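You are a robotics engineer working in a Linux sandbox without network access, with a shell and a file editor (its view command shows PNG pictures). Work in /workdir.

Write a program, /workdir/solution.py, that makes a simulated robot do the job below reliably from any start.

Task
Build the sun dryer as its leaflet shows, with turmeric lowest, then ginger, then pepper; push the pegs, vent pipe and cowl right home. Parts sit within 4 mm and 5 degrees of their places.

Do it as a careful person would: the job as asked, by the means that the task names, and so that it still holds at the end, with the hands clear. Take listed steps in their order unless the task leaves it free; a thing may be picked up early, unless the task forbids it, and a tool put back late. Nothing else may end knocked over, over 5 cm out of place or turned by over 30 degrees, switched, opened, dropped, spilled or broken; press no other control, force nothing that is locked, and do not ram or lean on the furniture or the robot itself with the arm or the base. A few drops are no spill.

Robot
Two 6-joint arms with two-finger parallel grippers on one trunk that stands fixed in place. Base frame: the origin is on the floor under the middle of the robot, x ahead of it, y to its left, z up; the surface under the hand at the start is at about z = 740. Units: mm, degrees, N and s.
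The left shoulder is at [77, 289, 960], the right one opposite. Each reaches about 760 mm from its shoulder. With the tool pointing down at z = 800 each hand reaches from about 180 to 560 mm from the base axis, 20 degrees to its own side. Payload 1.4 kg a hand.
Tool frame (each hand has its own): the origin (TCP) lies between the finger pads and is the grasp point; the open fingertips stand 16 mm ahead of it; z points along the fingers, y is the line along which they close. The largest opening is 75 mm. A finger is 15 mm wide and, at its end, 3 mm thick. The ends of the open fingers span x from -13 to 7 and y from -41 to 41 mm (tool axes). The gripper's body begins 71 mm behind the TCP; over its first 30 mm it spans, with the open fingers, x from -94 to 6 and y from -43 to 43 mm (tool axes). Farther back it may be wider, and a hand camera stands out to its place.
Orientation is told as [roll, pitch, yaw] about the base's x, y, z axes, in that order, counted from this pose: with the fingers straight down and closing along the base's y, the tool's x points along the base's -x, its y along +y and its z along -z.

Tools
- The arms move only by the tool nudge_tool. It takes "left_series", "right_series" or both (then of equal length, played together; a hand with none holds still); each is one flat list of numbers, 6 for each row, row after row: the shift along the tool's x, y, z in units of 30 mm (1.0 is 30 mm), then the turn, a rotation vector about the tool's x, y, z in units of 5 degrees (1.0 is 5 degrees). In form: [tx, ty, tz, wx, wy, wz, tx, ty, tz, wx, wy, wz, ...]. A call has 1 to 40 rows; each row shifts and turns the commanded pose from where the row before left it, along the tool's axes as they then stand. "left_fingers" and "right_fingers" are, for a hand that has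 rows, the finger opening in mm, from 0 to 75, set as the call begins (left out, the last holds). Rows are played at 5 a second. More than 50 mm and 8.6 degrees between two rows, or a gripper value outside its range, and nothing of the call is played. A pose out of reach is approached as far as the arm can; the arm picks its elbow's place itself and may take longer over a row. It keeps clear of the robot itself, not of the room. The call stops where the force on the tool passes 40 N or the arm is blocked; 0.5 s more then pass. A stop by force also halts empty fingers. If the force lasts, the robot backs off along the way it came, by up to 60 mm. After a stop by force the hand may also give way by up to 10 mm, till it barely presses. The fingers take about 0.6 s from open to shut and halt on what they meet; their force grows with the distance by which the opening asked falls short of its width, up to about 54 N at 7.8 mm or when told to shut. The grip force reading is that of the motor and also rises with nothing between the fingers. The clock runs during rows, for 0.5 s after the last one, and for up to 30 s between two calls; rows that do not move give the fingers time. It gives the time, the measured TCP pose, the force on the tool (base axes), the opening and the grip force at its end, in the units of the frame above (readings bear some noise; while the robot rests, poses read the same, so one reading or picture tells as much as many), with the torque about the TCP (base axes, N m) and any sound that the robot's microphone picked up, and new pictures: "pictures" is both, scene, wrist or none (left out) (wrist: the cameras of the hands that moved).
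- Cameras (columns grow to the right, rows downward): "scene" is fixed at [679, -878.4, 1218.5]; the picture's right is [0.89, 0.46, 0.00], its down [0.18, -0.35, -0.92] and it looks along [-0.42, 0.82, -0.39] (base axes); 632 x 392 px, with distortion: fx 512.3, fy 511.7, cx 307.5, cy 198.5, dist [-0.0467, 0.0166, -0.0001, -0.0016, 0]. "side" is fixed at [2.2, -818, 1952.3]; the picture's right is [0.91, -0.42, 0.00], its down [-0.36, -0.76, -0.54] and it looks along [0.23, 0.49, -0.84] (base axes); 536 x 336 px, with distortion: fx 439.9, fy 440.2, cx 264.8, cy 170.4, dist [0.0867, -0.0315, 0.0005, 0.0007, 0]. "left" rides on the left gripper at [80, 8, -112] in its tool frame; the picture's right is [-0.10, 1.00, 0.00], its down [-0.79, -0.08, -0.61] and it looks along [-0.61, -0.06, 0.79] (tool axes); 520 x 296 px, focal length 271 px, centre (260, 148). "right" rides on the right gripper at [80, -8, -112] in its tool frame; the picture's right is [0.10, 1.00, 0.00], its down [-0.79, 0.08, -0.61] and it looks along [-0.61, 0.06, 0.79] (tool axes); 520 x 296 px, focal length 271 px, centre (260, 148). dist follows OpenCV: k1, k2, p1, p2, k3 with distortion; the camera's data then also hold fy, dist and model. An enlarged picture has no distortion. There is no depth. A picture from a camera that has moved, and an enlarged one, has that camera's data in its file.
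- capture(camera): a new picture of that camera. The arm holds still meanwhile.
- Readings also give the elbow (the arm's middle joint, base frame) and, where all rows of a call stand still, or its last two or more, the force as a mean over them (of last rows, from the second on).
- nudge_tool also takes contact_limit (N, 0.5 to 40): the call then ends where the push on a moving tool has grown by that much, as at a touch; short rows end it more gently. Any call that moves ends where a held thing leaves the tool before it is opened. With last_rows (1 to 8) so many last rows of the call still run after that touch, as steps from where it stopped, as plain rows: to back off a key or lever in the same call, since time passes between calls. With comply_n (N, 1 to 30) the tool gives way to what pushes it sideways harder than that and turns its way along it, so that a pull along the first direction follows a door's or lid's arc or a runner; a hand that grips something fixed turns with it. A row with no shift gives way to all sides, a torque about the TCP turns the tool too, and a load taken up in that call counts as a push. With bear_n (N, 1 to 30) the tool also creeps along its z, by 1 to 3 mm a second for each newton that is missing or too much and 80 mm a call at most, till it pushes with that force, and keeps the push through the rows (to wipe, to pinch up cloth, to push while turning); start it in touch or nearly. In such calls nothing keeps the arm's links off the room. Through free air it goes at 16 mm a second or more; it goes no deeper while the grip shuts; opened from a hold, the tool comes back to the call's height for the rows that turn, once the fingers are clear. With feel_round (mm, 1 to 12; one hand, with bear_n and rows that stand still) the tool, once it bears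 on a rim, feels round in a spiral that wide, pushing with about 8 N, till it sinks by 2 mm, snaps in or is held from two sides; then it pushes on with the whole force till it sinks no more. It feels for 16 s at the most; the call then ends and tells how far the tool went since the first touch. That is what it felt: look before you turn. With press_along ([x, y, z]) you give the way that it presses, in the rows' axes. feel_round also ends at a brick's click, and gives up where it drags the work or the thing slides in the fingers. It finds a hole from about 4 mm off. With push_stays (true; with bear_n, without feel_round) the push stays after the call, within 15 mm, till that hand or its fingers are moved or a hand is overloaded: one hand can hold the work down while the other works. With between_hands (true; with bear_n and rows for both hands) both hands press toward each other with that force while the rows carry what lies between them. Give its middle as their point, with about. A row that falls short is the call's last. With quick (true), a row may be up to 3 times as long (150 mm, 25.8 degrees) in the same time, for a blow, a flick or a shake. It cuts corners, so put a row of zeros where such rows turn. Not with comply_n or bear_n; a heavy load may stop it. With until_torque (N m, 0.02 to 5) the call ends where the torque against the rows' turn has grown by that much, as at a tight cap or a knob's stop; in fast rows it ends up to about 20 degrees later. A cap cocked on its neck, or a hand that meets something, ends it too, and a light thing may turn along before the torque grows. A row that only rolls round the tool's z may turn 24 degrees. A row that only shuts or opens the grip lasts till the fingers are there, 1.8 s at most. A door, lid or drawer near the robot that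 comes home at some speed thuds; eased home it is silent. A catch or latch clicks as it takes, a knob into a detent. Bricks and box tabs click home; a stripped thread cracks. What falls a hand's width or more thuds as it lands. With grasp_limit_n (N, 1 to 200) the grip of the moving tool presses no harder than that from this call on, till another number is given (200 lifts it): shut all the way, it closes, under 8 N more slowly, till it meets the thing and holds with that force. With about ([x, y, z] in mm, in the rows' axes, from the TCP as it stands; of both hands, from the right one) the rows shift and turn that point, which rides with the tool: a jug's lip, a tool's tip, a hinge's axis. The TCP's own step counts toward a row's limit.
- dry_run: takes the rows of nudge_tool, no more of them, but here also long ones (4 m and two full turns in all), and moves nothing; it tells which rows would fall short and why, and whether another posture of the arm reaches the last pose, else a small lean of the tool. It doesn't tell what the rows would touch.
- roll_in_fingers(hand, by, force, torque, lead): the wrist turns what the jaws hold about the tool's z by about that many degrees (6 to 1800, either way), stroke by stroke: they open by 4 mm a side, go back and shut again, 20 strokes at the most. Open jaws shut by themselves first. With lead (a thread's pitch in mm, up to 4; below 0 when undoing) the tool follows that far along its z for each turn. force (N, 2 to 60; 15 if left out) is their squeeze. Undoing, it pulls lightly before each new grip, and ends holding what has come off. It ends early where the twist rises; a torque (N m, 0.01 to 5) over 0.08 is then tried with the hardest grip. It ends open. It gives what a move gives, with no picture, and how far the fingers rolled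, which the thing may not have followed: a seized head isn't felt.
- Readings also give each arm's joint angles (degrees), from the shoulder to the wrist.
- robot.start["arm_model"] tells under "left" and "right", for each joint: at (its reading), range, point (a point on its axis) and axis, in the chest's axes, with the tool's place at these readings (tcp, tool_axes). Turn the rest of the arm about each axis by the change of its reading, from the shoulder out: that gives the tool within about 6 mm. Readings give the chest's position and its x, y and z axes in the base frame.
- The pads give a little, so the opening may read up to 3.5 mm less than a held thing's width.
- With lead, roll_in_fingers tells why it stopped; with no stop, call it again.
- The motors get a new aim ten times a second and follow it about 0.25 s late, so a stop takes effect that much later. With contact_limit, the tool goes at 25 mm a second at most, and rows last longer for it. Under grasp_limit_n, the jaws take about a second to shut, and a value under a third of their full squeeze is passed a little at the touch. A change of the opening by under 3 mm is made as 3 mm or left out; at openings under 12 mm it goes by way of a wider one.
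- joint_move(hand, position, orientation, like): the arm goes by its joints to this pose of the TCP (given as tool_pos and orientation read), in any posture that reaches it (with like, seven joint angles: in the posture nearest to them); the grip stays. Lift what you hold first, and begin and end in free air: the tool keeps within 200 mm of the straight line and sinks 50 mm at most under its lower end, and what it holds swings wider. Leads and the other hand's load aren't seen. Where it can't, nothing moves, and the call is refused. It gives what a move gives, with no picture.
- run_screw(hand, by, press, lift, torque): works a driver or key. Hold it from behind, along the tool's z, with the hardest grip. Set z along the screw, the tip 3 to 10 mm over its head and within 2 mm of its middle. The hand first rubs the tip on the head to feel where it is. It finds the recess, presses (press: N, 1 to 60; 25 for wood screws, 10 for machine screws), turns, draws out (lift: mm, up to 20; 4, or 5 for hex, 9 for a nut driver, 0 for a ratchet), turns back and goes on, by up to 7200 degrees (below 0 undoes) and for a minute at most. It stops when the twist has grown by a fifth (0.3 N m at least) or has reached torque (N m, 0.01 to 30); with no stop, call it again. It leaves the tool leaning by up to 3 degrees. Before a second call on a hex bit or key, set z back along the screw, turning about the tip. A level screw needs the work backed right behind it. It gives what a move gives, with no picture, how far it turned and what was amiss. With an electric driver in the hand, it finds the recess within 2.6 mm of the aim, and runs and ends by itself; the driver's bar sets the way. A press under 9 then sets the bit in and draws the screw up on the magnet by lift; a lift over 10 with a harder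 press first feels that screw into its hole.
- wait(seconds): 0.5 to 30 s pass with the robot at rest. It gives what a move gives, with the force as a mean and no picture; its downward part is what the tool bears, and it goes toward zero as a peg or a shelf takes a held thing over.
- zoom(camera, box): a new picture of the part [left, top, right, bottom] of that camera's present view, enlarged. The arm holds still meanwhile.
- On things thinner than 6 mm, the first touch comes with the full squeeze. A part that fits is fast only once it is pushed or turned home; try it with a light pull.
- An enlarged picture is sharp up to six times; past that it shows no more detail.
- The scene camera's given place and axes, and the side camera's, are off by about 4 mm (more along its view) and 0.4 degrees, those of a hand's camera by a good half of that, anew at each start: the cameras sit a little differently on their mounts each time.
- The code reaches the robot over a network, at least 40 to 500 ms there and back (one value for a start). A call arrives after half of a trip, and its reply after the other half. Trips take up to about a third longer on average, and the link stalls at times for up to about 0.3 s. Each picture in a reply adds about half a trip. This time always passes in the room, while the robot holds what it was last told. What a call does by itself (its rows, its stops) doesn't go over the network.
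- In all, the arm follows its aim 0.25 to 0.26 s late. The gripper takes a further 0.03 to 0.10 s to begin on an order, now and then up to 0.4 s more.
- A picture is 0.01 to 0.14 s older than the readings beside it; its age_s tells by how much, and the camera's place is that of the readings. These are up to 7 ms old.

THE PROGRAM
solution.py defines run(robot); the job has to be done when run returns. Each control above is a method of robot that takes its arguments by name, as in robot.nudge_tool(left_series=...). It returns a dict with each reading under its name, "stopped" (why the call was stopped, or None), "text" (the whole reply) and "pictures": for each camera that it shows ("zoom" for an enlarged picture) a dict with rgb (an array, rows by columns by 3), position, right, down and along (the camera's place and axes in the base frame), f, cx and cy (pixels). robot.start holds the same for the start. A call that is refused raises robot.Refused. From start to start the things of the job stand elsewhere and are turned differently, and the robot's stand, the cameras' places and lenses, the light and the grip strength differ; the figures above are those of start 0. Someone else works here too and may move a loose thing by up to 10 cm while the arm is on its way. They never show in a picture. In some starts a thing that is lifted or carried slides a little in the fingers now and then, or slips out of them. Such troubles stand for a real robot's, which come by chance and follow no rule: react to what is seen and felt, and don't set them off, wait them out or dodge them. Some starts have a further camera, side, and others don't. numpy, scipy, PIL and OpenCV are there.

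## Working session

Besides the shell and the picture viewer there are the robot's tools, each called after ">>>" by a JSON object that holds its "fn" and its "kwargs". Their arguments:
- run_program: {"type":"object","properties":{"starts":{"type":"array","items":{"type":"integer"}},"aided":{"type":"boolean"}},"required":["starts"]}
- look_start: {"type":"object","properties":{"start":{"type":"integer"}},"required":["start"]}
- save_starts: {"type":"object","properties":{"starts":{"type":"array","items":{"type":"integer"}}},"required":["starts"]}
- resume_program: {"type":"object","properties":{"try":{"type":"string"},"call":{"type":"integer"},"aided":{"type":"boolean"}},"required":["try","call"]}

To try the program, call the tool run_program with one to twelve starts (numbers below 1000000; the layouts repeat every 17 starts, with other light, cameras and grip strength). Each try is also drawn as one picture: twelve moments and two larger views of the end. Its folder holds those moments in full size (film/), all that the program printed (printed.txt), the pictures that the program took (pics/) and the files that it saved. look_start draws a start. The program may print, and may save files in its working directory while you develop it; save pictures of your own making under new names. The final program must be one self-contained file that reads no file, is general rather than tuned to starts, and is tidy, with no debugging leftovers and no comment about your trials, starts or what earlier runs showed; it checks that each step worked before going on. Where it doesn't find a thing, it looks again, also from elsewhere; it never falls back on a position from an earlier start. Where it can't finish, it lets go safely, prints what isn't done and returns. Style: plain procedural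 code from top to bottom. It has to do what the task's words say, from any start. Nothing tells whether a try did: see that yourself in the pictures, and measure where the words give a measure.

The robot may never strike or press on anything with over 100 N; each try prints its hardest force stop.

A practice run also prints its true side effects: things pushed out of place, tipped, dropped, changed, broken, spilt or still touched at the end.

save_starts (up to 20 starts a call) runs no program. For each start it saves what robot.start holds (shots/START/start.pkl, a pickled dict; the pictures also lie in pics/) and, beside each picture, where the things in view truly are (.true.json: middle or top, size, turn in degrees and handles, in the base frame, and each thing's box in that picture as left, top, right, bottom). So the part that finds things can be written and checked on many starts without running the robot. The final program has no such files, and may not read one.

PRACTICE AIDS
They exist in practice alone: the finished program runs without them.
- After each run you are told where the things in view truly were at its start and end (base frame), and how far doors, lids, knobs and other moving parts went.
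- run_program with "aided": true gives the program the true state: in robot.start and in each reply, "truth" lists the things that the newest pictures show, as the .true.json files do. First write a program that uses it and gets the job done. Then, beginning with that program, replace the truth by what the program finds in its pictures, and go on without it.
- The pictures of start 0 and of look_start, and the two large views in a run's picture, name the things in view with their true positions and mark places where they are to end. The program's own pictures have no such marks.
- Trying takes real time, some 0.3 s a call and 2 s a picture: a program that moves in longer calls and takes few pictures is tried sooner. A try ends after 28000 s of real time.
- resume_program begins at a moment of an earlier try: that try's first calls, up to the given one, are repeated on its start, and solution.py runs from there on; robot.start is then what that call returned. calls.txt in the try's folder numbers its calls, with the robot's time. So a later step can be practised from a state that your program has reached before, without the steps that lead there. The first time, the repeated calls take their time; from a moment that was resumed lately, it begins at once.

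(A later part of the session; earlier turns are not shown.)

>>> {"fn": "run_program", "kwargs": {"starts": [27,31,19,20,21,24], "aided": true}}

```text
start 27: the program ran to its end; ended at 1191 s after 677 calls; force stops 0; side effects: none; picture: runs/033_start27/film.png
truly, at the start (base frame, mm): slate dryer base middle [467.0, -3.0, 760.0], turned 24.0 degrees; dryer side middle [571.0, -191.0, 832.0], turned -80.0 degrees; dryer side middle [579.0, -240.0, 832.0], turned 100.0 degrees; black back panel middle [591.0, -304.0, 814.0], turned 10.0 degrees; turmeric tray middle [289.0, 273.0, 749.0], turned 171.0 degrees; ginger tray middle [453.0, 269.0, 749.0], turned -91.0 degrees; pepper tray middle [521.0, 457.0, 749.0], turned 135.0 degrees; framed front pane middle [599.0, -353.0, 814.0], turned 10.0 degrees; glazed dryer roof middle [300.0, -329.0, 754.0], turned 94.0 degrees; roof peg middle [332.0, 165.0, 747.0], turned 99.0 degrees; roof peg middle [260.0, 59.0, 747.0], turned -168.0 degrees; black vent pipe middle [576.0, 185.0, 754.0], turned -75.0 degrees; vent cowl middle [568.0, 308.0, 754.0], turned 57.0 degrees; panel holder middle [585.0, -270.0, 756.0], turned -80.0 degrees; red handwheel middle [310.0, 625.0, 748.0], turned -90.0 degrees; press spindle middle [495.0, 645.0, 785.0], turned -90.0 degrees
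truly, at the end (base frame, mm): slate dryer base middle [467.0, -3.0, 760.0], turned 24.0 degrees; dryer side middle [537.0, 27.0, 840.0], turned -156.0 degrees; dryer side middle [398.0, -32.0, 840.0], turned 24.0 degrees; black back panel middle [490.0, -56.0, 822.0], turned 23.0 degrees; turmeric tray middle [466.0, -3.0, 799.0], turned -157.0 degrees; ginger tray middle [468.0, -4.0, 831.0], turned 23.0 degrees; pepper tray middle [467.0, -2.0, 863.0], turned -157.0 degrees; framed front pane middle [444.0, 51.0, 822.0], turned 23.0 degrees; glazed dryer roof middle [467.0, -2.0, 899.0], turned -157.0 degrees; roof peg middle [391.0, -36.0, 904.0], turned 24.0 degrees; roof peg middle [437.0, -226.0, 747.0], turned 78.0 degrees; black vent pipe middle [576.0, 185.0, 754.0], turned -75.0 degrees; vent cowl middle [568.0, 308.0, 754.0], turned 57.0 degrees; red handwheel middle [310.0, 625.0, 748.0], turned -90.0 degrees; press spindle middle [495.0, 645.0, 785.0], turned -90.0 degrees; wing nut middle [315.0, 715.0, 749.0], turned -120.0 degrees
Stopped: no grasp was found that serves both where it lies and where it goes
Not done: peg 2, pipe, cowl
setbacks 6 cpu 57

start 31: the program ran to its end; ended at 1064 s after 628 calls; force stops 0; side effects: none; picture: runs/033_start31/film.png
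truly, at the start (base frame, mm): slate dryer base middle [430.0, 8.0, 760.0], turned -93.0 degrees; dryer side middle [487.0, -222.0, 832.0], turned -86.0 degrees; dryer side middle [491.0, -272.0, 832.0], turned 94.0 degrees; black back panel middle [495.0, -336.0, 814.0], turned 4.0 degrees; turmeric tray middle [286.0, 291.0, 749.0], turned -88.0 degrees; ginger tray middle [451.0, 243.0, 749.0], turned -94.0 degrees; pepper tray middle [345.0, 448.0, 749.0], turned -11.0 degrees; framed front pane middle [498.0, -386.0, 814.0], turned 4.0 degrees; glazed dryer roof middle [304.0, -255.0, 754.0], turned -95.0 degrees; roof peg middle [274.0, 53.0, 747.0], turned 73.0 degrees; roof peg middle [233.0, -51.0, 747.0], turned -144.0 degrees; black vent pipe middle [580.0, 81.0, 754.0], turned -124.0 degrees; vent cowl middle [568.0, 331.0, 754.0], turned 169.0 degrees; panel holder middle [493.0, -302.0, 756.0], turned -86.0 degrees; sun dryer leaflet middle [737.0, 163.0, 873.0], turned -86.0 degrees
truly, at the end (base frame, mm): slate dryer base middle [430.0, 8.0, 760.0], turned -93.0 degrees; dryer side middle [434.0, 83.0, 840.0], turned -93.0 degrees; dryer side middle [426.0, -67.0, 840.0], turned 87.0 degrees; black back panel middle [489.0, 6.0, 822.0], turned 87.0 degrees; turmeric tray middle [430.0, 8.0, 799.0], turned 87.0 degrees; ginger tray middle [450.0, 244.0, 749.0], turned -93.0 degrees; pepper tray middle [345.0, 448.0, 749.0], turned -11.0 degrees; framed front pane middle [498.0, -386.0, 814.0], turned 4.0 degrees; glazed dryer roof middle [304.0, -255.0, 754.0], turned -95.0 degrees; roof peg middle [274.0, 53.0, 747.0], turned 73.0 degrees; roof peg middle [503.0, 422.0, 747.0], turned -135.0 degrees; black vent pipe middle [238.0, 153.0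, 755.0], turned 151.0 degrees; vent cowl middle [568.0, 331.0, 754.0], turned 169.0 degrees; red handwheel middle [310.0, 625.0, 748.0], turned -90.0 degrees; press spindle middle [495.0, 645.0, 785.0], turned -90.0 degrees; press beam middle [400.0, 695.0, 750.0], turned -90.0 degrees
Stopped: no clear way was found
Not done: ginger, pepper, pane, roof, peg 1, peg 2, pipe, cowl
setbacks 6 cpu 59

start 19: the program ran to its end; ended at 1192 s after 773 calls; force stops 0; side effects: none; picture: runs/033_start19/film.png
truly, at the start (base frame, mm): slate dryer base middle [447.0, 26.0, 760.0], turned -93.0 degrees; dryer side middle [508.0, -221.0, 832.0], turned -97.0 degrees; dryer side middle [502.0, -270.0, 832.0], turned 83.0 degrees; black back panel middle [494.0, -335.0, 814.0], turned -7.0 degrees; turmeric tray middle [254.0, 191.0, 749.0], turned -92.0 degrees; ginger tray middle [404.0, 273.0, 749.0], turned -66.0 degrees; pepper tray middle [488.0, 483.0, 749.0], turned 107.0 degrees; framed front pane middle [487.0, -385.0, 814.0], turned -7.0 degrees; glazed dryer roof middle [302.0, -246.0, 754.0], turned -87.0 degrees; roof peg middle [309.0, 57.0, 747.0], turned -73.0 degrees; roof peg middle [313.0, -101.0, 747.0], turned 173.0 degrees; black vent pipe middle [541.0, 249.0, 754.0], turned 5.0 degrees; vent cowl middle [571.0, 352.0, 754.0], turned -89.0 degrees; panel holder middle [498.0, -300.0, 756.0], turned -97.0 degrees; red handwheel middle [310.0, 625.0, 748.0], turned -90.0 degrees; sun dryer leaflet middle [752.0, 165.0, 873.0], turned -94.0 degrees
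truly, at the end (base frame, mm): slate dryer base middle [447.0, 26.0, 760.0], turned -93.0 degrees; dryer side middle [451.0, 101.0, 840.0], turned -93.0 degrees; dryer side middle [444.0, -48.0, 840.0], turned 88.0 degrees; black back panel middle [506.0, 24.0, 822.0], turned 88.0 degrees; turmeric tray middle [448.0, 26.0, 799.0], turned 87.0 degrees; ginger tray middle [449.0, 26.0, 831.0], turned -92.0 degrees; pepper tray middle [448.0, 26.0, 863.0], turned 87.0 degrees; framed front pane middle [390.0, 28.0, 822.0], turned 87.0 degrees; glazed dryer roof middle [448.0, 27.0, 899.0], turned -92.0 degrees; roof peg middle [451.0, 111.0, 904.0], turned -91.0 degrees; roof peg middle [444.0, -57.0, 904.0], turned 88.0 degrees; black vent pipe middle [448.0, 27.0, 926.0], turned -152.0 degrees; vent cowl middle [571.0, 352.0, 754.0], turned -89.0 degrees; red handwheel middle [310.0, 625.0, 748.0], turned -90.0 degrees; press spindle middle [495.0, 645.0, 785.0], turned -90.0 degrees; panel holder middle [498.0, -300.0, 756.0], turned -97.0 degrees
Stopped: the cowl was not where it had been seen
Not done: cowl
setbacks 6 cpu 65

start 20: the program ran to its end; ended at 2283 s after 1141 calls; force stops 0; side effects: none; picture: runs/033_start20/film.png
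truly, at the start (base frame, mm): slate dryer base middle [453.0, -126.0, 760.0], turned 0.0 degrees; dryer side middle [553.0, -325.0, 832.0], turned -92.0 degrees; dryer side middle [551.0, -375.0, 832.0], turned 88.0 degrees; black back panel middle [549.0, -440.0, 814.0], turned -2.0 degrees; turmeric tray middle [259.0, 39.0, 749.0], turned -89.0 degrees; ginger tray middle [429.0, 110.0, 749.0], turned -89.0 degrees; pepper tray middle [384.0, 272.0, 749.0], turned 12.0 degrees; framed front pane middle [547.0, -490.0, 814.0], turned -2.0 degrees; glazed dryer roof middle [320.0, -436.0, 754.0], turned -95.0 degrees; roof peg middle [278.0, -70.0, 747.0], turned -161.0 degrees; roof peg middle [304.0, -257.0, 747.0], turned 142.0 degrees; black vent pipe middle [528.0, 105.0, 754.0], turned 70.0 degrees; vent cowl middle [589.0, 261.0, 754.0], turned -1.0 degrees; panel holder middle [550.0, -405.0, 756.0], turned -92.0 degrees; red handwheel middle [310.0, 475.0, 748.0], turned -90.0 degrees; sun dryer leaflet middle [694.0, -19.0, 873.0], turned -93.0 degrees
truly, at the end (base frame, mm): slate dryer base middle [453.0, -126.0, 760.0], turned 0.0 degrees; dryer side middle [528.0, -126.0, 840.0], turned 180.0 degrees; dryer side middle [378.0, -127.0, 840.0], turned 0.0 degrees; black back panel middle [452.0, -184.0, 822.0], turned 0.0 degrees; turmeric tray middle [454.0, -127.0, 799.0], turned 0.0 degrees; ginger tray middle [453.0, -128.0, 831.0], turned 180.0 degrees; pepper tray middle [454.0, -127.0, 863.0], turned 0.0 degrees; framed front pane middle [452.0, -68.0, 822.0], turned 0.0 degrees; glazed dryer roof middle [453.0, -127.0, 899.0], turned 0.0 degrees; roof peg middle [370.0, -127.0, 904.0], turned 0.0 degrees; roof peg middle [537.0, -126.0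, 904.0], turned -180.0 degrees; black vent pipe middle [453.0, -127.0, 926.0], turned 82.0 degrees; vent cowl middle [589.0, 261.0, 754.0], turned -1.0 degrees; red handwheel middle [310.0, 475.0, 748.0], turned -90.0 degrees; wing nut middle [315.0, 565.0, 749.0], turned -120.0 degrees; press spindle middle [495.0, 495.0, 785.0], turned -90.0 degrees
Stopped: not found: ginger
Not done: ginger, cowl
setbacks 6 cpu 105

start 21: the program ran to its end; ended at 1341 s after 884 calls; force stops 0; side effects: none; picture: runs/033_start21/film.png
truly, at the start (base frame, mm): slate dryer base middle [424.0, -133.0, 760.0], turned -97.0 degrees; dryer side middle [495.0, -321.0, 832.0], turned -87.0 degrees; dryer side middle [497.0, -371.0, 832.0], turned 93.0 degrees; black back panel middle [500.0, -436.0, 814.0], turned 3.0 degrees; turmeric tray middle [223.0, 107.0, 749.0], turned 101.0 degrees; ginger tray middle [367.0, 94.0, 749.0], turned -89.0 degrees; pepper tray middle [349.0, 278.0, 749.0], turned -163.0 degrees; framed front pane middle [503.0, -486.0, 814.0], turned 3.0 degrees; glazed dryer roof middle [309.0, -409.0, 754.0], turned -90.0 degrees; roof peg middle [267.0, -177.0, 747.0], turned -29.0 degrees; roof peg middle [221.0, -254.0, 747.0], turned 23.0 degrees; black vent pipe middle [531.0, 45.0, 754.0], turned -74.0 degrees; vent cowl middle [501.0, 218.0, 754.0], turned 146.0 degrees; panel holder middle [498.0, -401.0, 756.0], turned -87.0 degrees
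truly, at the end (base frame, mm): slate dryer base middle [424.0, -133.0, 760.0], turned -97.0 degrees; dryer side middle [433.0, -59.0, 840.0], turned -98.0 degrees; dryer side middle [415.0, -208.0, 840.0], turned 83.0 degrees; black back panel middle [482.0, -141.0, 822.0], turned 83.0 degrees; turmeric tray middle [426.0, -134.0, 799.0], turned 83.0 degrees; ginger tray middle [427.0, -134.0, 831.0], turned -96.0 degrees; pepper tray middle [425.0, -133.0, 863.0], turned 83.0 degrees; framed front pane middle [367.0, -126.0, 822.0], turned 83.0 degrees; glazed dryer roof middle [424.0, -133.0, 899.0], turned -97.0 degrees; roof peg middle [434.0, -51.0, 904.0], turned -97.0 degrees; roof peg middle [413.0, -216.0, 904.0], turned 82.0 degrees; black vent pipe middle [424.0, -133.0, 926.0], turned 143.0 degrees; vent cowl middle [424.0, -133.0, 958.0], turned 139.0 degrees; press spindle middle [445.0, 495.0, 785.0], turned -90.0 degrees; brass column middle [445.0, 555.0, 792.0], turned -90.0 degrees; red handwheel middle [260.0, 475.0, 748.0], turned -90.0 degrees
The dryer is built.
setbacks 3 cpu 72

start 24: the program ran to its end; ended at 1547 s after 846 calls; force stops 0; side effects: none; picture: runs/033_start24/film.png
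truly, at the start (base frame, mm): slate dryer base middle [474.0, -126.0, 760.0], turned 167.0 degrees; dryer side middle [511.0, -311.0, 832.0], turned -72.0 degrees; dryer side middle [526.0, -359.0, 832.0], turned 108.0 degrees; black back panel middle [545.0, -421.0, 814.0], turned 18.0 degrees; turmeric tray middle [284.0, 105.0, 749.0], turned -85.0 degrees; ginger tray middle [419.0, 106.0, 749.0], turned -81.0 degrees; pepper tray middle [397.0, 346.0, 749.0], turned 38.0 degrees; framed front pane middle [560.0, -469.0, 814.0], turned 18.0 degrees; glazed dryer roof middle [293.0, -420.0, 754.0], turned -94.0 degrees; roof peg middle [294.0, -54.0, 747.0], turned -147.0 degrees; roof peg middle [234.0, -209.0, 747.0], turned -96.0 degrees; black vent pipe middle [567.0, 45.0, 754.0], turned 13.0 degrees; vent cowl middle [538.0, 123.0, 754.0], turned -55.0 degrees; panel holder middle [535.0, -387.0, 756.0], turned -72.0 degrees; red handwheel middle [310.0, 475.0, 748.0], turned -90.0 degrees
truly, at the end (base frame, mm): slate dryer base middle [474.0, -126.0, 760.0], turned 167.0 degrees; dryer side middle [548.0, -142.0, 840.0], turned 167.0 degrees; dryer side middle [401.0, -109.0, 840.0], turned -13.0 degrees; black back panel middle [462.0, -182.0, 822.0], turned -13.0 degrees; turmeric tray middle [476.0, -125.0, 799.0], turned -13.0 degrees; ginger tray middle [475.0, -127.0, 831.0], turned -13.0 degrees; pepper tray middle [475.0, -126.0, 863.0], turned -12.0 degrees; framed front pane middle [488.0, -69.0, 822.0], turned -13.0 degrees; glazed dryer roof middle [475.0, -125.0, 899.0], turned -13.0 degrees; roof peg middle [556.0, -144.0, 904.0], turned 166.0 degrees; roof peg middle [393.0, -106.0, 904.0], turned -14.0 degrees; black vent pipe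 middle [475.0, -125.0, 926.0], turned -87.0 degrees; vent cowl middle [475.0, -125.0, 958.0], turned -53.0 degrees; red handwheel middle [310.0, 475.0, 748.0], turned -90.0 degrees; press spindle middle [495.0, 495.0, 785.0], turned -90.0 degrees; wing nut middle [315.0, 565.0, 749.0], turned -120.0 degrees
The dryer is built.
setbacks 5 cpu 66
```

```bash
cd /workdir; ls; ls runs | tail -12; wc -l src/*; cat dev/g.sh
```

```text
build.py
dev
lay.py
mont.py
pics
runs
shots
solution.py
src
start0
027_start22
028_start22
029_start22
030_start22
031_start22
032_start22
033_start19
033_start20
033_start21
033_start24
033_start27
033_start31
   164 src/10_frames.py
   163 src/20_models.py
   169 src/30_filter.py
   240 src/40_vision.py
    78 src/45_looking.py
   188 src/50_finding.py
   212 src/60_plan.py
   198 src/65_sites.py
   128 src/70_motion.py
   320 src/80_skills.py
   196 src/90_job.py
  2056 total
#!/bin/bash
# usage: g.sh run [from] [to]
sed -n "${2:-1},${3:-99999}{=;p}" /workdir/runs/$1/log.txt | paste -d: - - | grep -E "${P:-SETBACK|PLAN|place|  grip|result|held misfit|pinch|home\?}" | sed -E 's/np.float64\(([0-9]+\.[0-9]{2})[0-9e-]*\)/\1/g; s/ +/ /g' | cut -c1-${C:-150}
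```

```bash
cd /workdir; for s in 19 20 21 24 27 31; do echo "== $s"; P='SETBACK|pinched|heard' dev/g.sh 033_start$s | cut -c1-220; done
```

```text
== 19
1158:SETBACK pane the pane was not where it had been seen
1930: pinched False [0.81 0.76] (1.30, 2.13)
2119: pinched False [0.84 0.73] (1.36, 1.26)
2278: [617] 833s nudge_tool left n4 12.3mm pos[444.3, 26.0, 937.2] F[1.07, -1.0, 14.66] gap28.2 g59.0 || heard: snap
2317:SETBACK cowl the cowl was not where it had been seen
2452:SETBACK cowl the cowl was not where it had been seen
2589:SETBACK cowl the cowl was not where it had been seen
2724:SETBACK cowl the cowl was not where it had been seen
2860:SETBACK cowl the cowl was not where it had been seen
== 20
1592:SETBACK roof the roof was not where it had been seen
2033: pinched False [0.87 0.92] (1.74, 0.91)
2425: pinched False [0.81 0.98] (1.64, 1.02)
2564: [760] 1216s nudge_tool left n4 20.5mm pos[461.8, -124.9, 923.1] F[-0.01, 0.66, 13.23] gap28.7 g54.1 || heard: snap
2599:SETBACK cowl the cowl was not where it had been seen
3172:SETBACK ginger not found: ginger
3603:SETBACK ginger not found: ginger
4031:SETBACK ginger not found: ginger
4448:SETBACK ginger not found: ginger
== 21
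1049:SETBACK turmeric no clear way was found
1269:SETBACK turmeric no clear way was found
2372: pinched False [0.9 0.85] (1.29, 2.07)
2583: pinched False [0.95 0.81] (0.75, 1.67)
2699: [789] 1170s nudge_tool left n4 22.2mm pos[422.6, -123.8, 930.2] F[2.39, -1.96, 13.01] gap28.1 g53.1 || heard: snap
2749:SETBACK cowl the cowl was not where it had been seen
3006: [876] 1323s nudge_tool left n4 15.3mm pos[424.3, -121.3, 953.3] F[3.25, -3.83, 20.88] gap46.2 g53.0 || heard: snap
== 24
1707: pinched False [0.91 0.86] (1.54, 2.34)
1917: pinched False [0.76 0.83] (0.38, 2.72)
2105: [594] 918s nudge_tool right n4 11.1mm pos[472.5, -130.8, 941.0] F[-1.0, -0.52, 16.05] gap28.0 g54.4 || heard: snap
2144:SETBACK cowl the cowl was not where it had been seen
2281:SETBACK cowl the cowl was not where it had been seen
2427:SETBACK cowl the cowl was not where it had been seen
2574:SETBACK cowl the cowl was not where it had been seen
2712:SETBACK cowl the cowl was not where it had been seen
2986: [838] 1529s nudge_tool left n4 15.7mm pos[463.2, -123.3, 968.7] F[1.0, -1.32, 17.66] gap46.5 g53.9 || heard: snap
== 27
1134:SETBACK ginger the arm was stopped on its way
2032: pinched False [0.82 0.76] (1.10, 2.65)
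2035:SETBACK peg 2 no grasp was found that serves both where it lies and where it goes
2157:SETBACK peg 2 no grasp was found that serves both where it lies and where it goes
2276:SETBACK peg 2 no grasp was found that serves both where it lies and where it goes
2395:SETBACK peg 2 no grasp was found that serves both where it lies and where it goes
2514:SETBACK peg 2 no grasp was found that serves both where it lies and where it goes
== 31
975:SETBACK ginger no clear way was found
1200:SETBACK ginger no clear way was found
1417:SETBACK ginger no clear way was found
1627:SETBACK ginger no clear way was found
1838:SETBACK ginger no clear way was found
2049:SETBACK ginger no clear way was found
```

```bash
cd /workdir; cat src/10_frames.py src/20_models.py src/30_filter.py
```

```text
"""Builds the sun dryer: sides, back panel, three trays, front pane, roof, pegs, vent pipe and cowl.

Every part has a solid model whose edges are fitted to the pictures. One Kalman filter holds the poses of the
parts together with the errors of the arms and cameras, so each look also calibrates the robot. For each step the
program searches for a grasp that is reachable and clear both where the part lies and where it goes, carries it
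there, looks again, puts it in by feel and checks the result.

Units are mm and degrees. Poses are 4 x 4 matrices; small errors are twists (shift in mm, turn in radians).
"""
import itertools

import cv2
import numpy as np
from scipy.sparse.csgraph import dijkstra
from scipy.spatial import ConvexHull
from scipy.spatial.transform import Rotation

cv2.setNumThreads(1)

HANDS = ('left', 'right')
OTHER = {'left': 'right', 'right': 'left'}
SIDE = {'left': 1.0, 'right': -1.0}
TABLE = 740.0
RNG = np.random.default_rng(0)
W = {}  # all that is known about the robot and the bench


# ---------------------------------------------------------------- frames

def shift(x=0.0, y=0.0, z=0.0):
    T = np.zeros(np.broadcast(x, y, z).shape + (4, 4)) + np.eye(4)
    T[..., 0, 3], T[..., 1, 3], T[..., 2, 3] = x, y, z
    return T


def turn(axis, degrees):
    i, j = {'x': (1, 2), 'y': (2, 0), 'z': (0, 1)}[axis]
    a = np.radians(degrees)
    T = np.zeros(np.shape(a) + (4, 4)) + np.eye(4)
    T[..., i, i] = T[..., j, j] = np.cos(a)
    T[..., j, i] = np.sin(a)
    T[..., i, j] = -np.sin(a)
    return T


def inv(T):
    out = np.zeros(T.shape) + np.eye(4)
    out[..., :3, :3] = np.swapaxes(T[..., :3, :3], -1, -2)
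    out[..., :3, 3:] = -out[..., :3, :3] @ T[..., :3, 3:]
    return out


def apply(T, points):
    """Points (N, 3) carried by one pose or by a stack of poses."""
    return np.atleast_2d(points) @ np.swapaxes(T[..., :3, :3], -1, -2) + T[..., None, :3, 3]


def from_twist(x):
    x = np.asarray(x, float)
    T = shift(x[..., 0], x[..., 1], x[..., 2])
    T[..., :3, :3] = Rotation.from_rotvec(x[..., 3:]).as_matrix()
    return T


def to_twist(T):
    return np.concatenate([T[..., :3, 3], Rotation.from_matrix(T[..., :3, :3]).as_rotvec()], -1)


def adjoint(T):
    A = np.zeros((6, 6))
    A[:3, :3] = A[3:, 3:] = T[:3, :3]
    A[:3, 3:] = np.cross(T[:3, 3], T[:3, :3].T).T
    return A


def spread(mm, degrees):
    """Covariance of a twist from its standard deviations."""
    return np.diag(np.r_[np.broadcast_to(mm, 3), np.radians(np.broadcast_to(degrees, 3))] ** 2)


def apart(A, B):
    """Distance and angle between two poses."""
    x = to_twist(inv(A) @ B)
    return np.linalg.norm(x[..., :3], axis=-1), np.degrees(np.linalg.norm(x[..., 3:], axis=-1))


def heading(T):
    return np.degrees(np.arctan2(T[..., 1, 0], T[..., 0, 0]))


def between(A, B, count):
    """Poses on the straight way from A (left out) to B."""
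    return A @ from_twist(np.linspace(0, 1, count + 1)[1:, None] * to_twist(inv(A) @ B))


DOWN = turn('y', 180)  # the tool with its fingers straight down


# ---------------------------------------------------------------- arms

JOINT_MIN = np.array([-100.0, -70.0, 24.0, -88.0, 8.0, -118.0])
JOINT_MAX = np.array([125.0, 110.0, 170.0, 88.0, 172.0, 118.0])
UPPER_ARM, FOREARM, ELBOW_RISE, WRIST = 264.0, 245.0, 60.0, 74.0
TOOL_REACH, TOOL_OFFSET, SHOULDER = 166.3, 44.0, 20.0
LINK_MASSES = ((1, 1.5, (0, 0, 140)), (2, 1.0, (120, 0, 55)), (3, 0.45, (60, 0, 30)))
HAND_MASSES = ((4, 0.4, (-44, 0, -150)), (5, 0.7, (-40, 0, -85)))


def nominal_mount(hand):
    return shift(60, 300 * SIDE[hand], 960)


def link_frames(hand, q, mount):
    """Frames of the turret, upper arm, forearm, two wrist links and the tool."""
    s = SIDE[hand]
    turret = mount @ turn('z', -s * q[..., 0])
    upper = turret @ shift(SHOULDER) @ turn('y', q[..., 1])
    fore = upper @ shift(z=UPPER_ARM) @ turn('y', q[..., 2] - 90)
    pitch = fore @ shift(FOREARM, 0, ELBOW_RISE) @ turn('y', q[..., 3])
    swing = pitch @ shift(WRIST) @ turn('z', s * (q[..., 4] - 90))
    tool = swing @ turn('x', -s * q[..., 5]) @ shift(TOOL_REACH, 0, -TOOL_OFFSET) @ turn('y', 90)
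    return turret, upper, fore, pitch, swing, tool


def solve_joints(hand, T, mount):
    """Joint angles for tool poses; nan where a pose is out of reach."""
    s = SIDE[hand]
    T = inv(mount) @ T
    wrist = T[..., :3, 3] - TOOL_OFFSET * T[..., :3, 0] - TOOL_REACH * T[..., :3, 2]
    azimuth = np.degrees(np.arctan2(wrist[..., 1], wrist[..., 0]))
    R = turn('z', -azimuth) @ T
    swing = np.degrees(np.arcsin(np.clip(R[..., 1, 2], -1, 1)))
    pitch = np.degrees(np.arctan2(-R[..., 2, 2], R[..., 0, 2]))
    rest = turn('z', -swing) @ turn('y', -pitch) @ R
    roll = np.degrees(np.arctan2(rest[..., 2, 1], rest[..., 1, 1]))
    out = np.hypot(wrist[..., 0], wrist[..., 1]) - SHOULDER - WRIST * np.cos(np.radians(pitch))
    up = wrist[..., 2] + WRIST * np.sin(np.radians(pitch))
    fore = np.hypot(FOREARM, ELBOW_RISE)
    cosine = (out ** 2 + up ** 2 - UPPER_ARM ** 2 - fore ** 2) / (2 * UPPER_ARM * fore)
    bend = np.where(np.abs(cosine) <= 1, np.arccos(np.clip(cosine, -1, 1)), np.nan)
    lean = np.degrees(np.arctan2(out, up) - np.arctan2(fore * np.sin(bend), UPPER_ARM + fore * np.cos(bend)))
    elbow = np.degrees(bend + np.arctan2(ELBOW_RISE, FOREARM))
    return np.stack([-s * azimuth, lean, elbow, (pitch - lean - elbow + 270) % 360 - 180, 90 + s * swing, -s * roll], -1)


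def joint_axes(hand, frames):
    """A point on each joint's axis, and the axis."""
    s = SIDE[hand]
    turret, upper, fore, pitch, swing, tool = frames
    points = np.array([T[:3, 3] for T in (turret, upper, fore, pitch, swing, swing)])
    return points, np.array([-s * turret[:3, 2], upper[:3, 1], fore[:3, 1], pitch[:3, 1], s * swing[:3, 2], -s * tool[:3, 2]])


def gravity_torques(hand, q, load):
    """Torque of the weights about each joint (N m); load is the held mass and its place in the tool."""
    frames = link_frames(hand, q, np.eye(4))
    points, axes = joint_axes(hand, frames)
    masses = [(k, kg, apply(frames[k], at)[0]) for k, kg, at in LINK_MASSES]
    masses += [(k, kg, apply(frames[5], at)[0]) for k, kg, at in HAND_MASSES + ((5, *load),)]
    torques = np.zeros(6)
    for k, kg, at in masses:
        arm = at - points
        torques[:k + 1] += ((arm[:, 0] * axes[:, 1] - arm[:, 1] * axes[:, 0]) * kg * 9.81e-3)[:k + 1]
    return torques
# ---------------------------------------------------------------- solid models

COLOURS = {'table': (175, 175, 165), 'slate': (75, 74, 80), 'pine': (215, 172, 115), 'teak': (170, 105, 60),
           'black': (42, 42, 44), 'peg': (95, 48, 42), 'metal': (175, 175, 175), 'hole': (35, 28, 24),
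           'spice': (105, 100, 90), 'robot': (50, 48, 46), 'paper': (205, 195, 180)}
MATERIALS = list(COLOURS)
LOG_COLOURS = np.log(np.array(list(COLOURS.values()), float) + 20)


def box(x0, x1, y0, y1, z0, z1):
    return np.array([(x, y, z) for x in (x0, x1) for y in (y0, y1) for z in (z0, z1)], float)


def prism(outline, low, high, axis):
    return np.array([np.insert(np.array(p, float), axis, w) for w in (low, high) for p in outline])


def lathe(*profile):
    angles = np.arange(32) * np.pi / 16
    return np.array([(r * np.cos(a), r * np.sin(a), z) for r, z in profile for a in angles])


def mirrored(solids, axis):
    flip = np.where(np.arange(3) == axis, -1.0, 1.0)
    return solids + [(material, corners * flip) for material, corners in solids]


def make_model(solids, boxes=(), kg=0.0, turns=1):
    """solids are convex (material, corners); boxes (limits, then the radius of upright edges) serve collision checks.

    turns is the model's symmetry about z: 1, 2, or 0 for a round thing."""
    planes, owner, edges, corners = [], [], [], []
    for index, (_, points) in enumerate(solids):
        hull = ConvexHull(points)
        face = (np.abs(hull.equations[:, None] - hull.equations).max(2) < 1e-5).argmax(1)
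        for triangle, own, neighbours in zip(hull.simplices + len(corners), face, face[hull.neighbors]):
            edges += [np.delete(triangle, k) for k in range(3) if own < neighbours[k]]
        planes += list(hull.equations[np.unique(face)])
        owner += [index] * len(np.unique(face))
        corners += list(points)
    corners = np.array(corners)
    middle = (corners.min(0) + corners.max(0)) / 2
    boxes = np.array([(*limits, 0)[:7] for limits in boxes], float)
    return dict(solids=solids, planes=np.array(planes), owner=np.array(owner), edges=np.array(edges), corners=corners,
                first=np.searchsorted(owner, np.arange(len(solids))), middle=middle, kg=kg, turns=turns,
                materials=np.array([MATERIALS.index(material) for material, _ in solids]),
                radius=np.linalg.norm(corners - middle, axis=1).max(), boxes=boxes)


def base_model():
    end = ('pine', prism([(70.6, 20), (79, 20), (79, 40), (73, 40), (70.6, 36)], 72, 88.5, 0))
    slot = [('pine', prism([(88.5, 20), (98, 20), (98, 40), (90.9, 40), (88.5, 36)], -79, 79, 1)),
            ('pine', prism([(62, 20), (71.5, 20), (71.5, 36), (69.1, 40), (62, 40)], -48, 48, 1))] + mirrored([end], 1)
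    return make_model([('slate', box(-119.5, 119.5, -84.5, 84.5, 0, 19.6))] + mirrored(slot, 0),
                      [(-120, 120, -85, 85, 0, 20), (62, 98, -79, 79, 20, 40), (-98, -62, -79, 79, 20, 40)], 2.0, 2)


def side_model():
    """The board lies about x = 0, with its runners toward +x."""
    solids = [('teak', box(-8, 1, -70, 70, 0, 125)), ('teak', box(1, 8, -54.2, 54.2, 0, 125)),
              ('teak', np.vstack([box(-8, 8, -18, 18, 125, 155.5), box(-5, 5, -15, 15, 159, 160)])),
              ('hole', box(-8.05, 8.05, -4, 4, 140, 148))] + mirrored([('teak', box(1, 8, 61.8, 70, 0, 125))], 1)
    for z in RUNNERS:
        solids.append(('pine', prism([(-52, z - 5), (52, z - 5), (52, z - 3), (46, z), (-46, z), (-52, z - 3)], 8, 18, 0)))
    return make_model(solids, [(-8, 8, -70, 70, 0, 125), (-8, 8, -18, 18, 125, 160)]
                      + [(8, 18, -52, 52, z - 5, z) for z in RUNNERS], 0.21)


def panel_model(glazed):
    edge = [(75, 0), (78, 4), (78, 120), (75, 124)]
    if glazed:
        solids = mirrored([('pine', prism(edge + [(66, 124), (66, 0)], -3, 3, 1))], 0)
        solids += [('pine', box(-66, 66, -3, 3, 0, 12)), ('pine', box(-66, 66, -3, 3, 112, 124))]
    else:
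        solids = [('black', prism(edge + [(-x, z) for x, z in edge], -3, 3, 1))]
    return make_model(solids, [(-78, 78, -3, 3, 0, 124)], 0.08, 2)


def tray_model():
    end = ('pine', prism([(62.5, -49), (67.5, -49), (70.5, -42), (70.5, 42), (67.5, 49), (62.5, 49)], 0, 18, 2))
    solids = mirrored([end], 0) + mirrored([('pine', box(-62.5, 62.5, 42.4, 49, 0, 18))], 1)
    boxes = [(-70.5, 70.5, -49, 49, 0, 6), (-70.5, 70.5, -49, -42.4, 0, 18), (-70.5, 70.5, 42.4, 49, 0, 18),
             (-70.5, -62.5, -49, 49, 0, 18), (62.5, 70.5, -49, 49, 0, 18)]
    return make_model(solids + [('spice', box(-62.5, 62.5, -42.4, 42.4, 0, 3))], boxes, 0.06, 2)


def roof_model():
    end = [('teak', box(88.8, 115, -62, 62, 0, 12)), ('teak', box(62, 71.2, -62, 62, 0, 12))]
    end += mirrored([('teak', box(71.2, 88.8, 18.8, 62, 0, 12))], 1)
    solids = mirrored(end, 0) + mirrored([('teak', box(-115, 115, 62, 80, 0, 12))], 1)
    solids += [('teak', box(-22, 22, -62, 62, 0, 12)), ('metal', lathe((19, 12), (19, 28))),
               ('hole', lathe((14, 27), (14, 28.05)))]
    return make_model(solids, [(-115, 115, -80, 80, 0, 12), (-19, 19, -19, 19, 12, 28, 19)], 0.28, 2)


def peg_model():
    """The axis is x, with the tip toward +x and the underside of the head at x = 0."""
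    shaft = np.vstack([box(-0.2, 22.1, -3.35, 3.35, -3.35, 3.35), box(29.1, 29.2, -1.8, 1.8, -1.8, 1.8)])
    return make_model([('peg', box(-17.8, -0.2, -6.8, 6.8, -6.8, 6.8)), ('peg', shaft)],
                      [(-18, 0, -7, 7, -7, 7), (0, 29, -3.5, 3.5, -3.5, 3.5)], 0.005)


def pipe_model():
    """The axis is z, with the narrow end at z = 0."""
    solids = [('black', lathe((14.6, 13.9), (14.6, 53.2), (13.9, 54))), ('black', lathe((10.4, 0), (12, 3.6), (12, 13.9))),
              ('hole', lathe((8.9, -0.05), (8.9, 1))), ('hole', lathe((11.5, 53), (11.5, 54.05)))]
    return make_model(solids, [(-14.6, 14.6, -14.6, 14.6, 0, 54, 14.6)], 0.02, 0)


def cowl_model():
    return make_model([('metal', lathe((24, 13), (24, 20.7), (2, 29))), ('metal', lathe((18.5, 0), (18.5, 13)))],
                      [(-24, 24, -24, 24, 13, 23, 24), (-18.5, 18.5, -18.5, 18.5, 0, 29, 18.5)], 0.03, 0)


def holder_model():
    solids = [('pine', box(-110, 110, -70, 70, 0, 12))]
    for x, gap in ((-85, 9), (-25, 9), (35, 4), (85, 4)):
        solids += [('pine', box(x + gap, x + gap + 8, -60, 60, 12, 32)), ('pine', box(x - gap - 8, x - gap, -60, 60, 12, 32))]
    return make_model(solids, [(-110, 110, -70, 70, 0, 32)])


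def leaflet_model():
    """x runs up the sheet and z out of its face. Of the print, only the dryer's view from above is drawn."""
    solids = [('paper', box(4, 301, -210, 210, -3, 0)), ('teak', box(16, 85, -169, -73, 0, 0.05))]
    solids += [('paper', box(24, 76, y - 16, y, 0, 0.1)) for y in (-96, -130)]
    return make_model(solids, [(0, 304, -212, 212, -120, 0)])


def hand_model(gap):
    g = gap / 2
    blade = np.array([(x, g + y, z) for z, front, thick in ((16, -5, 3), (-37, -45, 20), (-59, -45, 27))
                      for x in (front, 7) for y in (0, thick)], float)
    heel = prism([(-45, -37), (-93, -54), (-93, -59), (-45, -59)], g, g + 27, 1)
    return make_model(mirrored([('robot', blade), ('robot', heel)], 1) + [('robot', box(-96, 8, -50 - g / 2, 50 + g / 2, -90, -59))])


RUNNERS = (30, 62, 94)
MODELS = {'base': base_model(), 'side': side_model(), 'back': panel_model(False), 'pane': panel_model(True),
          'tray': tray_model(), 'roof': roof_model(), 'peg': peg_model(), 'pipe': pipe_model(), 'cowl': cowl_model(),
          'holder': holder_model(), 'leaflet': leaflet_model()}
TRAYS = ('turmeric', 'ginger', 'pepper')
KIND = {'base': 'base', 'holder': 'holder', 'leaflet': 'leaflet', 'side 1': 'side', 'side 2': 'side', 'back': 'back',
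        'pane': 'pane', 'turmeric': 'tray', 'ginger': 'tray', 'pepper': 'tray', 'roof': 'roof', 'peg 1': 'peg',
        'peg 2': 'peg', 'pipe': 'pipe', 'cowl': 'cowl', 'rack': 'rack'}
IN_HOLDER = {'side 1': shift(-85, 0, 12), 'side 2': shift(-25, 0, 12) @ turn('z', 180),
             'back': shift(35, 0, 12) @ turn('z', 90), 'pane': shift(85, 0, 12) @ turn('z', 90)}
MODELS['rack'] = make_model(MODELS['holder']['solids'] + [
    (material, apply(T, corners)) for name, T in IN_HOLDER.items() for material, corners in MODELS[KIND[name]]['solids']])
# How each thing can rest on the bench, the usual way first.
REST_POSES = {kind: [np.eye(4)] for kind in MODELS}
REST_POSES.update(peg=[shift(-5.5, 0, 7)], leaflet=[turn('y', -62)],
                  pipe=[shift(27, 0, 14.6) @ turn('y', -90), np.eye(4), shift(z=54) @ turn('y', 180)],
                  side=[np.eye(4), shift(80, 0, 8) @ turn('y', -90), shift(-80, 0, 18) @ turn('y', 90)])


def model_of(name):
    return MODELS[KIND[name]]


def lookalikes(name, T):
    """A pose on the bench and, for small things whose ends are hard to tell apart from afar, the same turned end for end."""
    middle = apply(T, model_of(name)['middle'])[0]
    return [T] + [shift(*middle) @ turn('z', 180) @ shift(*-middle) @ T] * (KIND[name] in ('pipe', 'peg'))
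# ---------------------------------------------------------------- the filter

# An arm's errors: six joint offsets, the give of joints 2 to 6 (degrees per N m), and two backlash widths.
ARM_MEAN = np.array([0, 0, 0, 0, 0, 0, 0.04, 0.02, 0.31, 0.47, 0.47, 0.13, 0.12])
ARM_SPREAD = np.array([0.5, 0.5, 0.5, 3.5, 2.0, 2.0, 0.02, 0.04, 0.08, 0.15, 0.2, 0.03, 0.03])
TOOL_SLACK = spread(0.3, 0.05)


def allocate(count):
    start = len(W['x'])
    W['x'] = np.r_[W['x'], np.zeros(count)]
    W['P'] = np.pad(W['P'], (0, count))
    return slice(start, start + count)


def put(name, parent, pose, cov):
    """Starts the estimate of a frame afresh: its pose in its parent and the covariance in its own axes."""
    at = W['nodes'][name]['at'] if name in W['nodes'] else allocate(6)
    W['nodes'][name] = dict(parent=parent, pose=from_twist(to_twist(pose)), at=at)
    W['x'][at] = W['P'][at] = W['P'][:, at] = 0
    W['P'][at, at] = cov


def loosen(name, cov):
    at = W['nodes'][name]['at']
    W['P'][at, at] += cov


def level_spread(name, pose, mm, degrees):
    """Covariance, in its own axes, of a thing that may have slid and turned on a level surface."""
    A = adjoint(pose)
    A[:3, 3:] = 0
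    cov = A.T @ spread((mm, mm, 0.15), (0.08, 0.08, degrees)) @ A
    return without_spin(name, cov)


def without_spin(name, cov):
    if model_of(name)['turns'] == 0:
        cov = cov.copy()
        cov[5] = cov[:, 5] = 0
        cov[5, 5] = 1e-8
    return cov


def start_filter(start):
    W.update(x=np.zeros(0), P=np.zeros((0, 0)), nodes={}, arms={}, state={}, cameras={}, held=dict.fromkeys(HANDS),
             things=[], unseen=[], seated={}, pushed=set(), handy=set(), done=[], snaps=0, setbacks=0, upset=False)
    for hand in HANDS:
        W['arms'][hand] = allocate(len(ARM_MEAN))
        W['x'][W['arms'][hand]] = ARM_MEAN
        put('mount ' + hand, None, nominal_mount(hand) @ turn('y', -0.6), np.eye(6))
        put(hand, 'arm', np.eye(4), TOOL_SLACK)
    take_readings(start)
    W.update(aim={hand: W['state'][hand]['read'] for hand in HANDS}, trail=dict.fromkeys(HANDS, np.zeros(6)))
    for camera in HANDS + ('scene',):
        picture = start['pictures'][camera]
        pose = shift(*picture['position'])
        pose[:3, :3] = Rotation.from_matrix(np.transpose([picture['right'], picture['down'], picture['along']])).as_matrix()
        if camera in HANDS:
            put('eye ' + camera, camera, inv(W['state'][camera]['read']) @ pose, np.eye(6))
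        else:
            put('eye ' + camera, None, pose, np.eye(6))
        W['cameras'][camera] = dict(f=picture['f'], cx=picture['cx'], cy=picture['cy'], size=picture['rgb'].shape[1::-1])
    forget_calibration()


def forget_calibration():
    """Keeps the estimates of the robot's errors but gives them their full uncertainty."""
    blocks = [(W['arms'][hand], np.diag(ARM_SPREAD ** 2)) for hand in HANDS]
    blocks += [(W['nodes']['mount ' + hand]['at'], spread((15, 5, 5), (0.3, 0.45, 0.05))) for hand in HANDS]
    blocks += [(W['nodes']['eye ' + camera]['at'], spread((1.5, 1.5, 2.5), 0.2) if camera in HANDS else spread((4, 4, 7), 0.4))
               for camera in W['cameras']]
    for at, cov in blocks:
        W['P'][at] = W['P'][:, at] = 0
        W['P'][at, at] = cov


def take_readings(reply):
    for hand in HANDS:
        if hand + '_tool_pos' not in reply:
            continue
        roll, pitch, yaw = reply[hand + '_orientation']
        read = shift(*reply[hand + '_tool_pos']) @ turn('z', yaw) @ turn('y', pitch) @ turn('x', roll) @ DOWN
        coarse = np.delete(reply[hand + '_joint angles'], 2)
        q = solve_joints(hand, read, nominal_mount(hand))
        if not np.abs(q - coarse).max() < 1:
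            q = coarse
        old = W['state'].get(hand, dict(q=q, play=0.0))
        set_state(hand, dict(read=read, q=q, play=turret_play(old, q), gap=reply[hand + '_finger_gap'],
                             force=np.array(reply[hand + '_ft_force'])))


def turret_play(state, q):
    """Where the first joint stands in its backlash, from -1 to 1, after a move to q."""
    return np.clip(state['play'] - (q[0] - state['q'][0]) / ARM_MEAN[11], -1, 1)


def set_state(hand, state):
    if hand in W['state'] and np.abs(state['q'] - W['state'][hand]['q']).max() > 3:
        put(hand, 'arm', np.eye(4), TOOL_SLACK)
    elif hand in W['state'] and np.abs(state['q'] - W['state'][hand]['q']).max() > 0.2:
        loosen(hand, TOOL_SLACK / 4)
    W['state'][hand] = state


def error_terms(hand, q, play):
    """The matrix that turns an arm's error figures into the errors of its six joints."""
    name = W['held'][hand]
    load = (model_of(name)['kg'], apply(W['nodes'][name]['pose'], model_of(name)['middle'])[0]) if name else (0.0, (0, 0, 0))
    torques = gravity_torques(hand, q, load)
    return np.column_stack([np.eye(6), np.diag(torques)[:, 1:], np.eye(6)[0] * play, np.tanh(torques / 0.05)])


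def true_joints(hand):
    state = W['state'][hand]
    return state['q'] + error_terms(hand, state['q'], state['play']) @ W['x'][W['arms'][hand]]


def locate(name):
    """A frame's pose, and how its twist in the world depends on the filter's state."""
    node = W['nodes'][name]
    if node['parent'] is None:
        T, J = np.eye(4), np.zeros((6, len(W['x'])))
    elif node['parent'] == 'arm':
        state = W['state'][name]
        if 'terms' not in state or state['load'] != W['held'][name]:
            state.update(terms=error_terms(name, state['q'], state['play']), load=W['held'][name])
        mount, J = locate('mount ' + name)
        frames = link_frames(name, state['q'] + state['terms'] @ W['x'][W['arms'][name]], mount)
        points, axes = joint_axes(name, frames)
        J[:, W['arms'][name]] = np.radians(np.hstack([np.cross(points, axes), axes]).T) @ state['terms']
        T = frames[5]
    else:
        T, J = locate(node['parent'])
    T = T @ node['pose'] @ from_twist(W['x'][node['at']])
    J[:, node['at']] += adjoint(T)
    return T, J


def pose(name):
    return locate(name)[0]


def relative(name, frame):
    """Pose of one frame in another, and its derivative in the former's axes."""
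    (A, JA), (B, JB) = locate(name), locate(frame)
    return inv(B) @ A, adjoint(inv(A)) @ (JA - JB)


def doubt(name, frame):
    """Largest standard deviation (mm) of the corners of a thing, as seen from another frame."""
    G = relative(name, frame)[1]
    corners = model_of(name)['corners']
    corners = box(*np.column_stack([corners.min(0), corners.max(0)]).ravel())
    moves = np.array([adjoint(shift(*-corner))[:3] @ G for corner in corners])
    return np.sqrt(np.linalg.eigvalsh(moves @ W['P'] @ np.swapaxes(moves, 1, 2)).max())


def fuse(name, frame, seen, info, pull, floor):
    """Takes in that a thing was seen at a pose in a frame; info and pull are the fit's normal equations there."""
    soften = np.linalg.inv(np.eye(6) + info @ floor)
    info, pull = soften @ info, soften @ pull
    before = W['x'].copy()
    for _ in range(3):
        expected, G = relative(name, frame)
        gain = W['P'] @ G.T @ np.linalg.inv(np.eye(6) + info @ G @ W['P'] @ G.T)
        W['x'] = before + gain @ (info @ (to_twist(inv(expected) @ seen) + G @ (W['x'] - before)) + pull)
    P = W['P'] - gain @ info @ G @ W['P']
    W['P'] = (P + P.T) / 2
```

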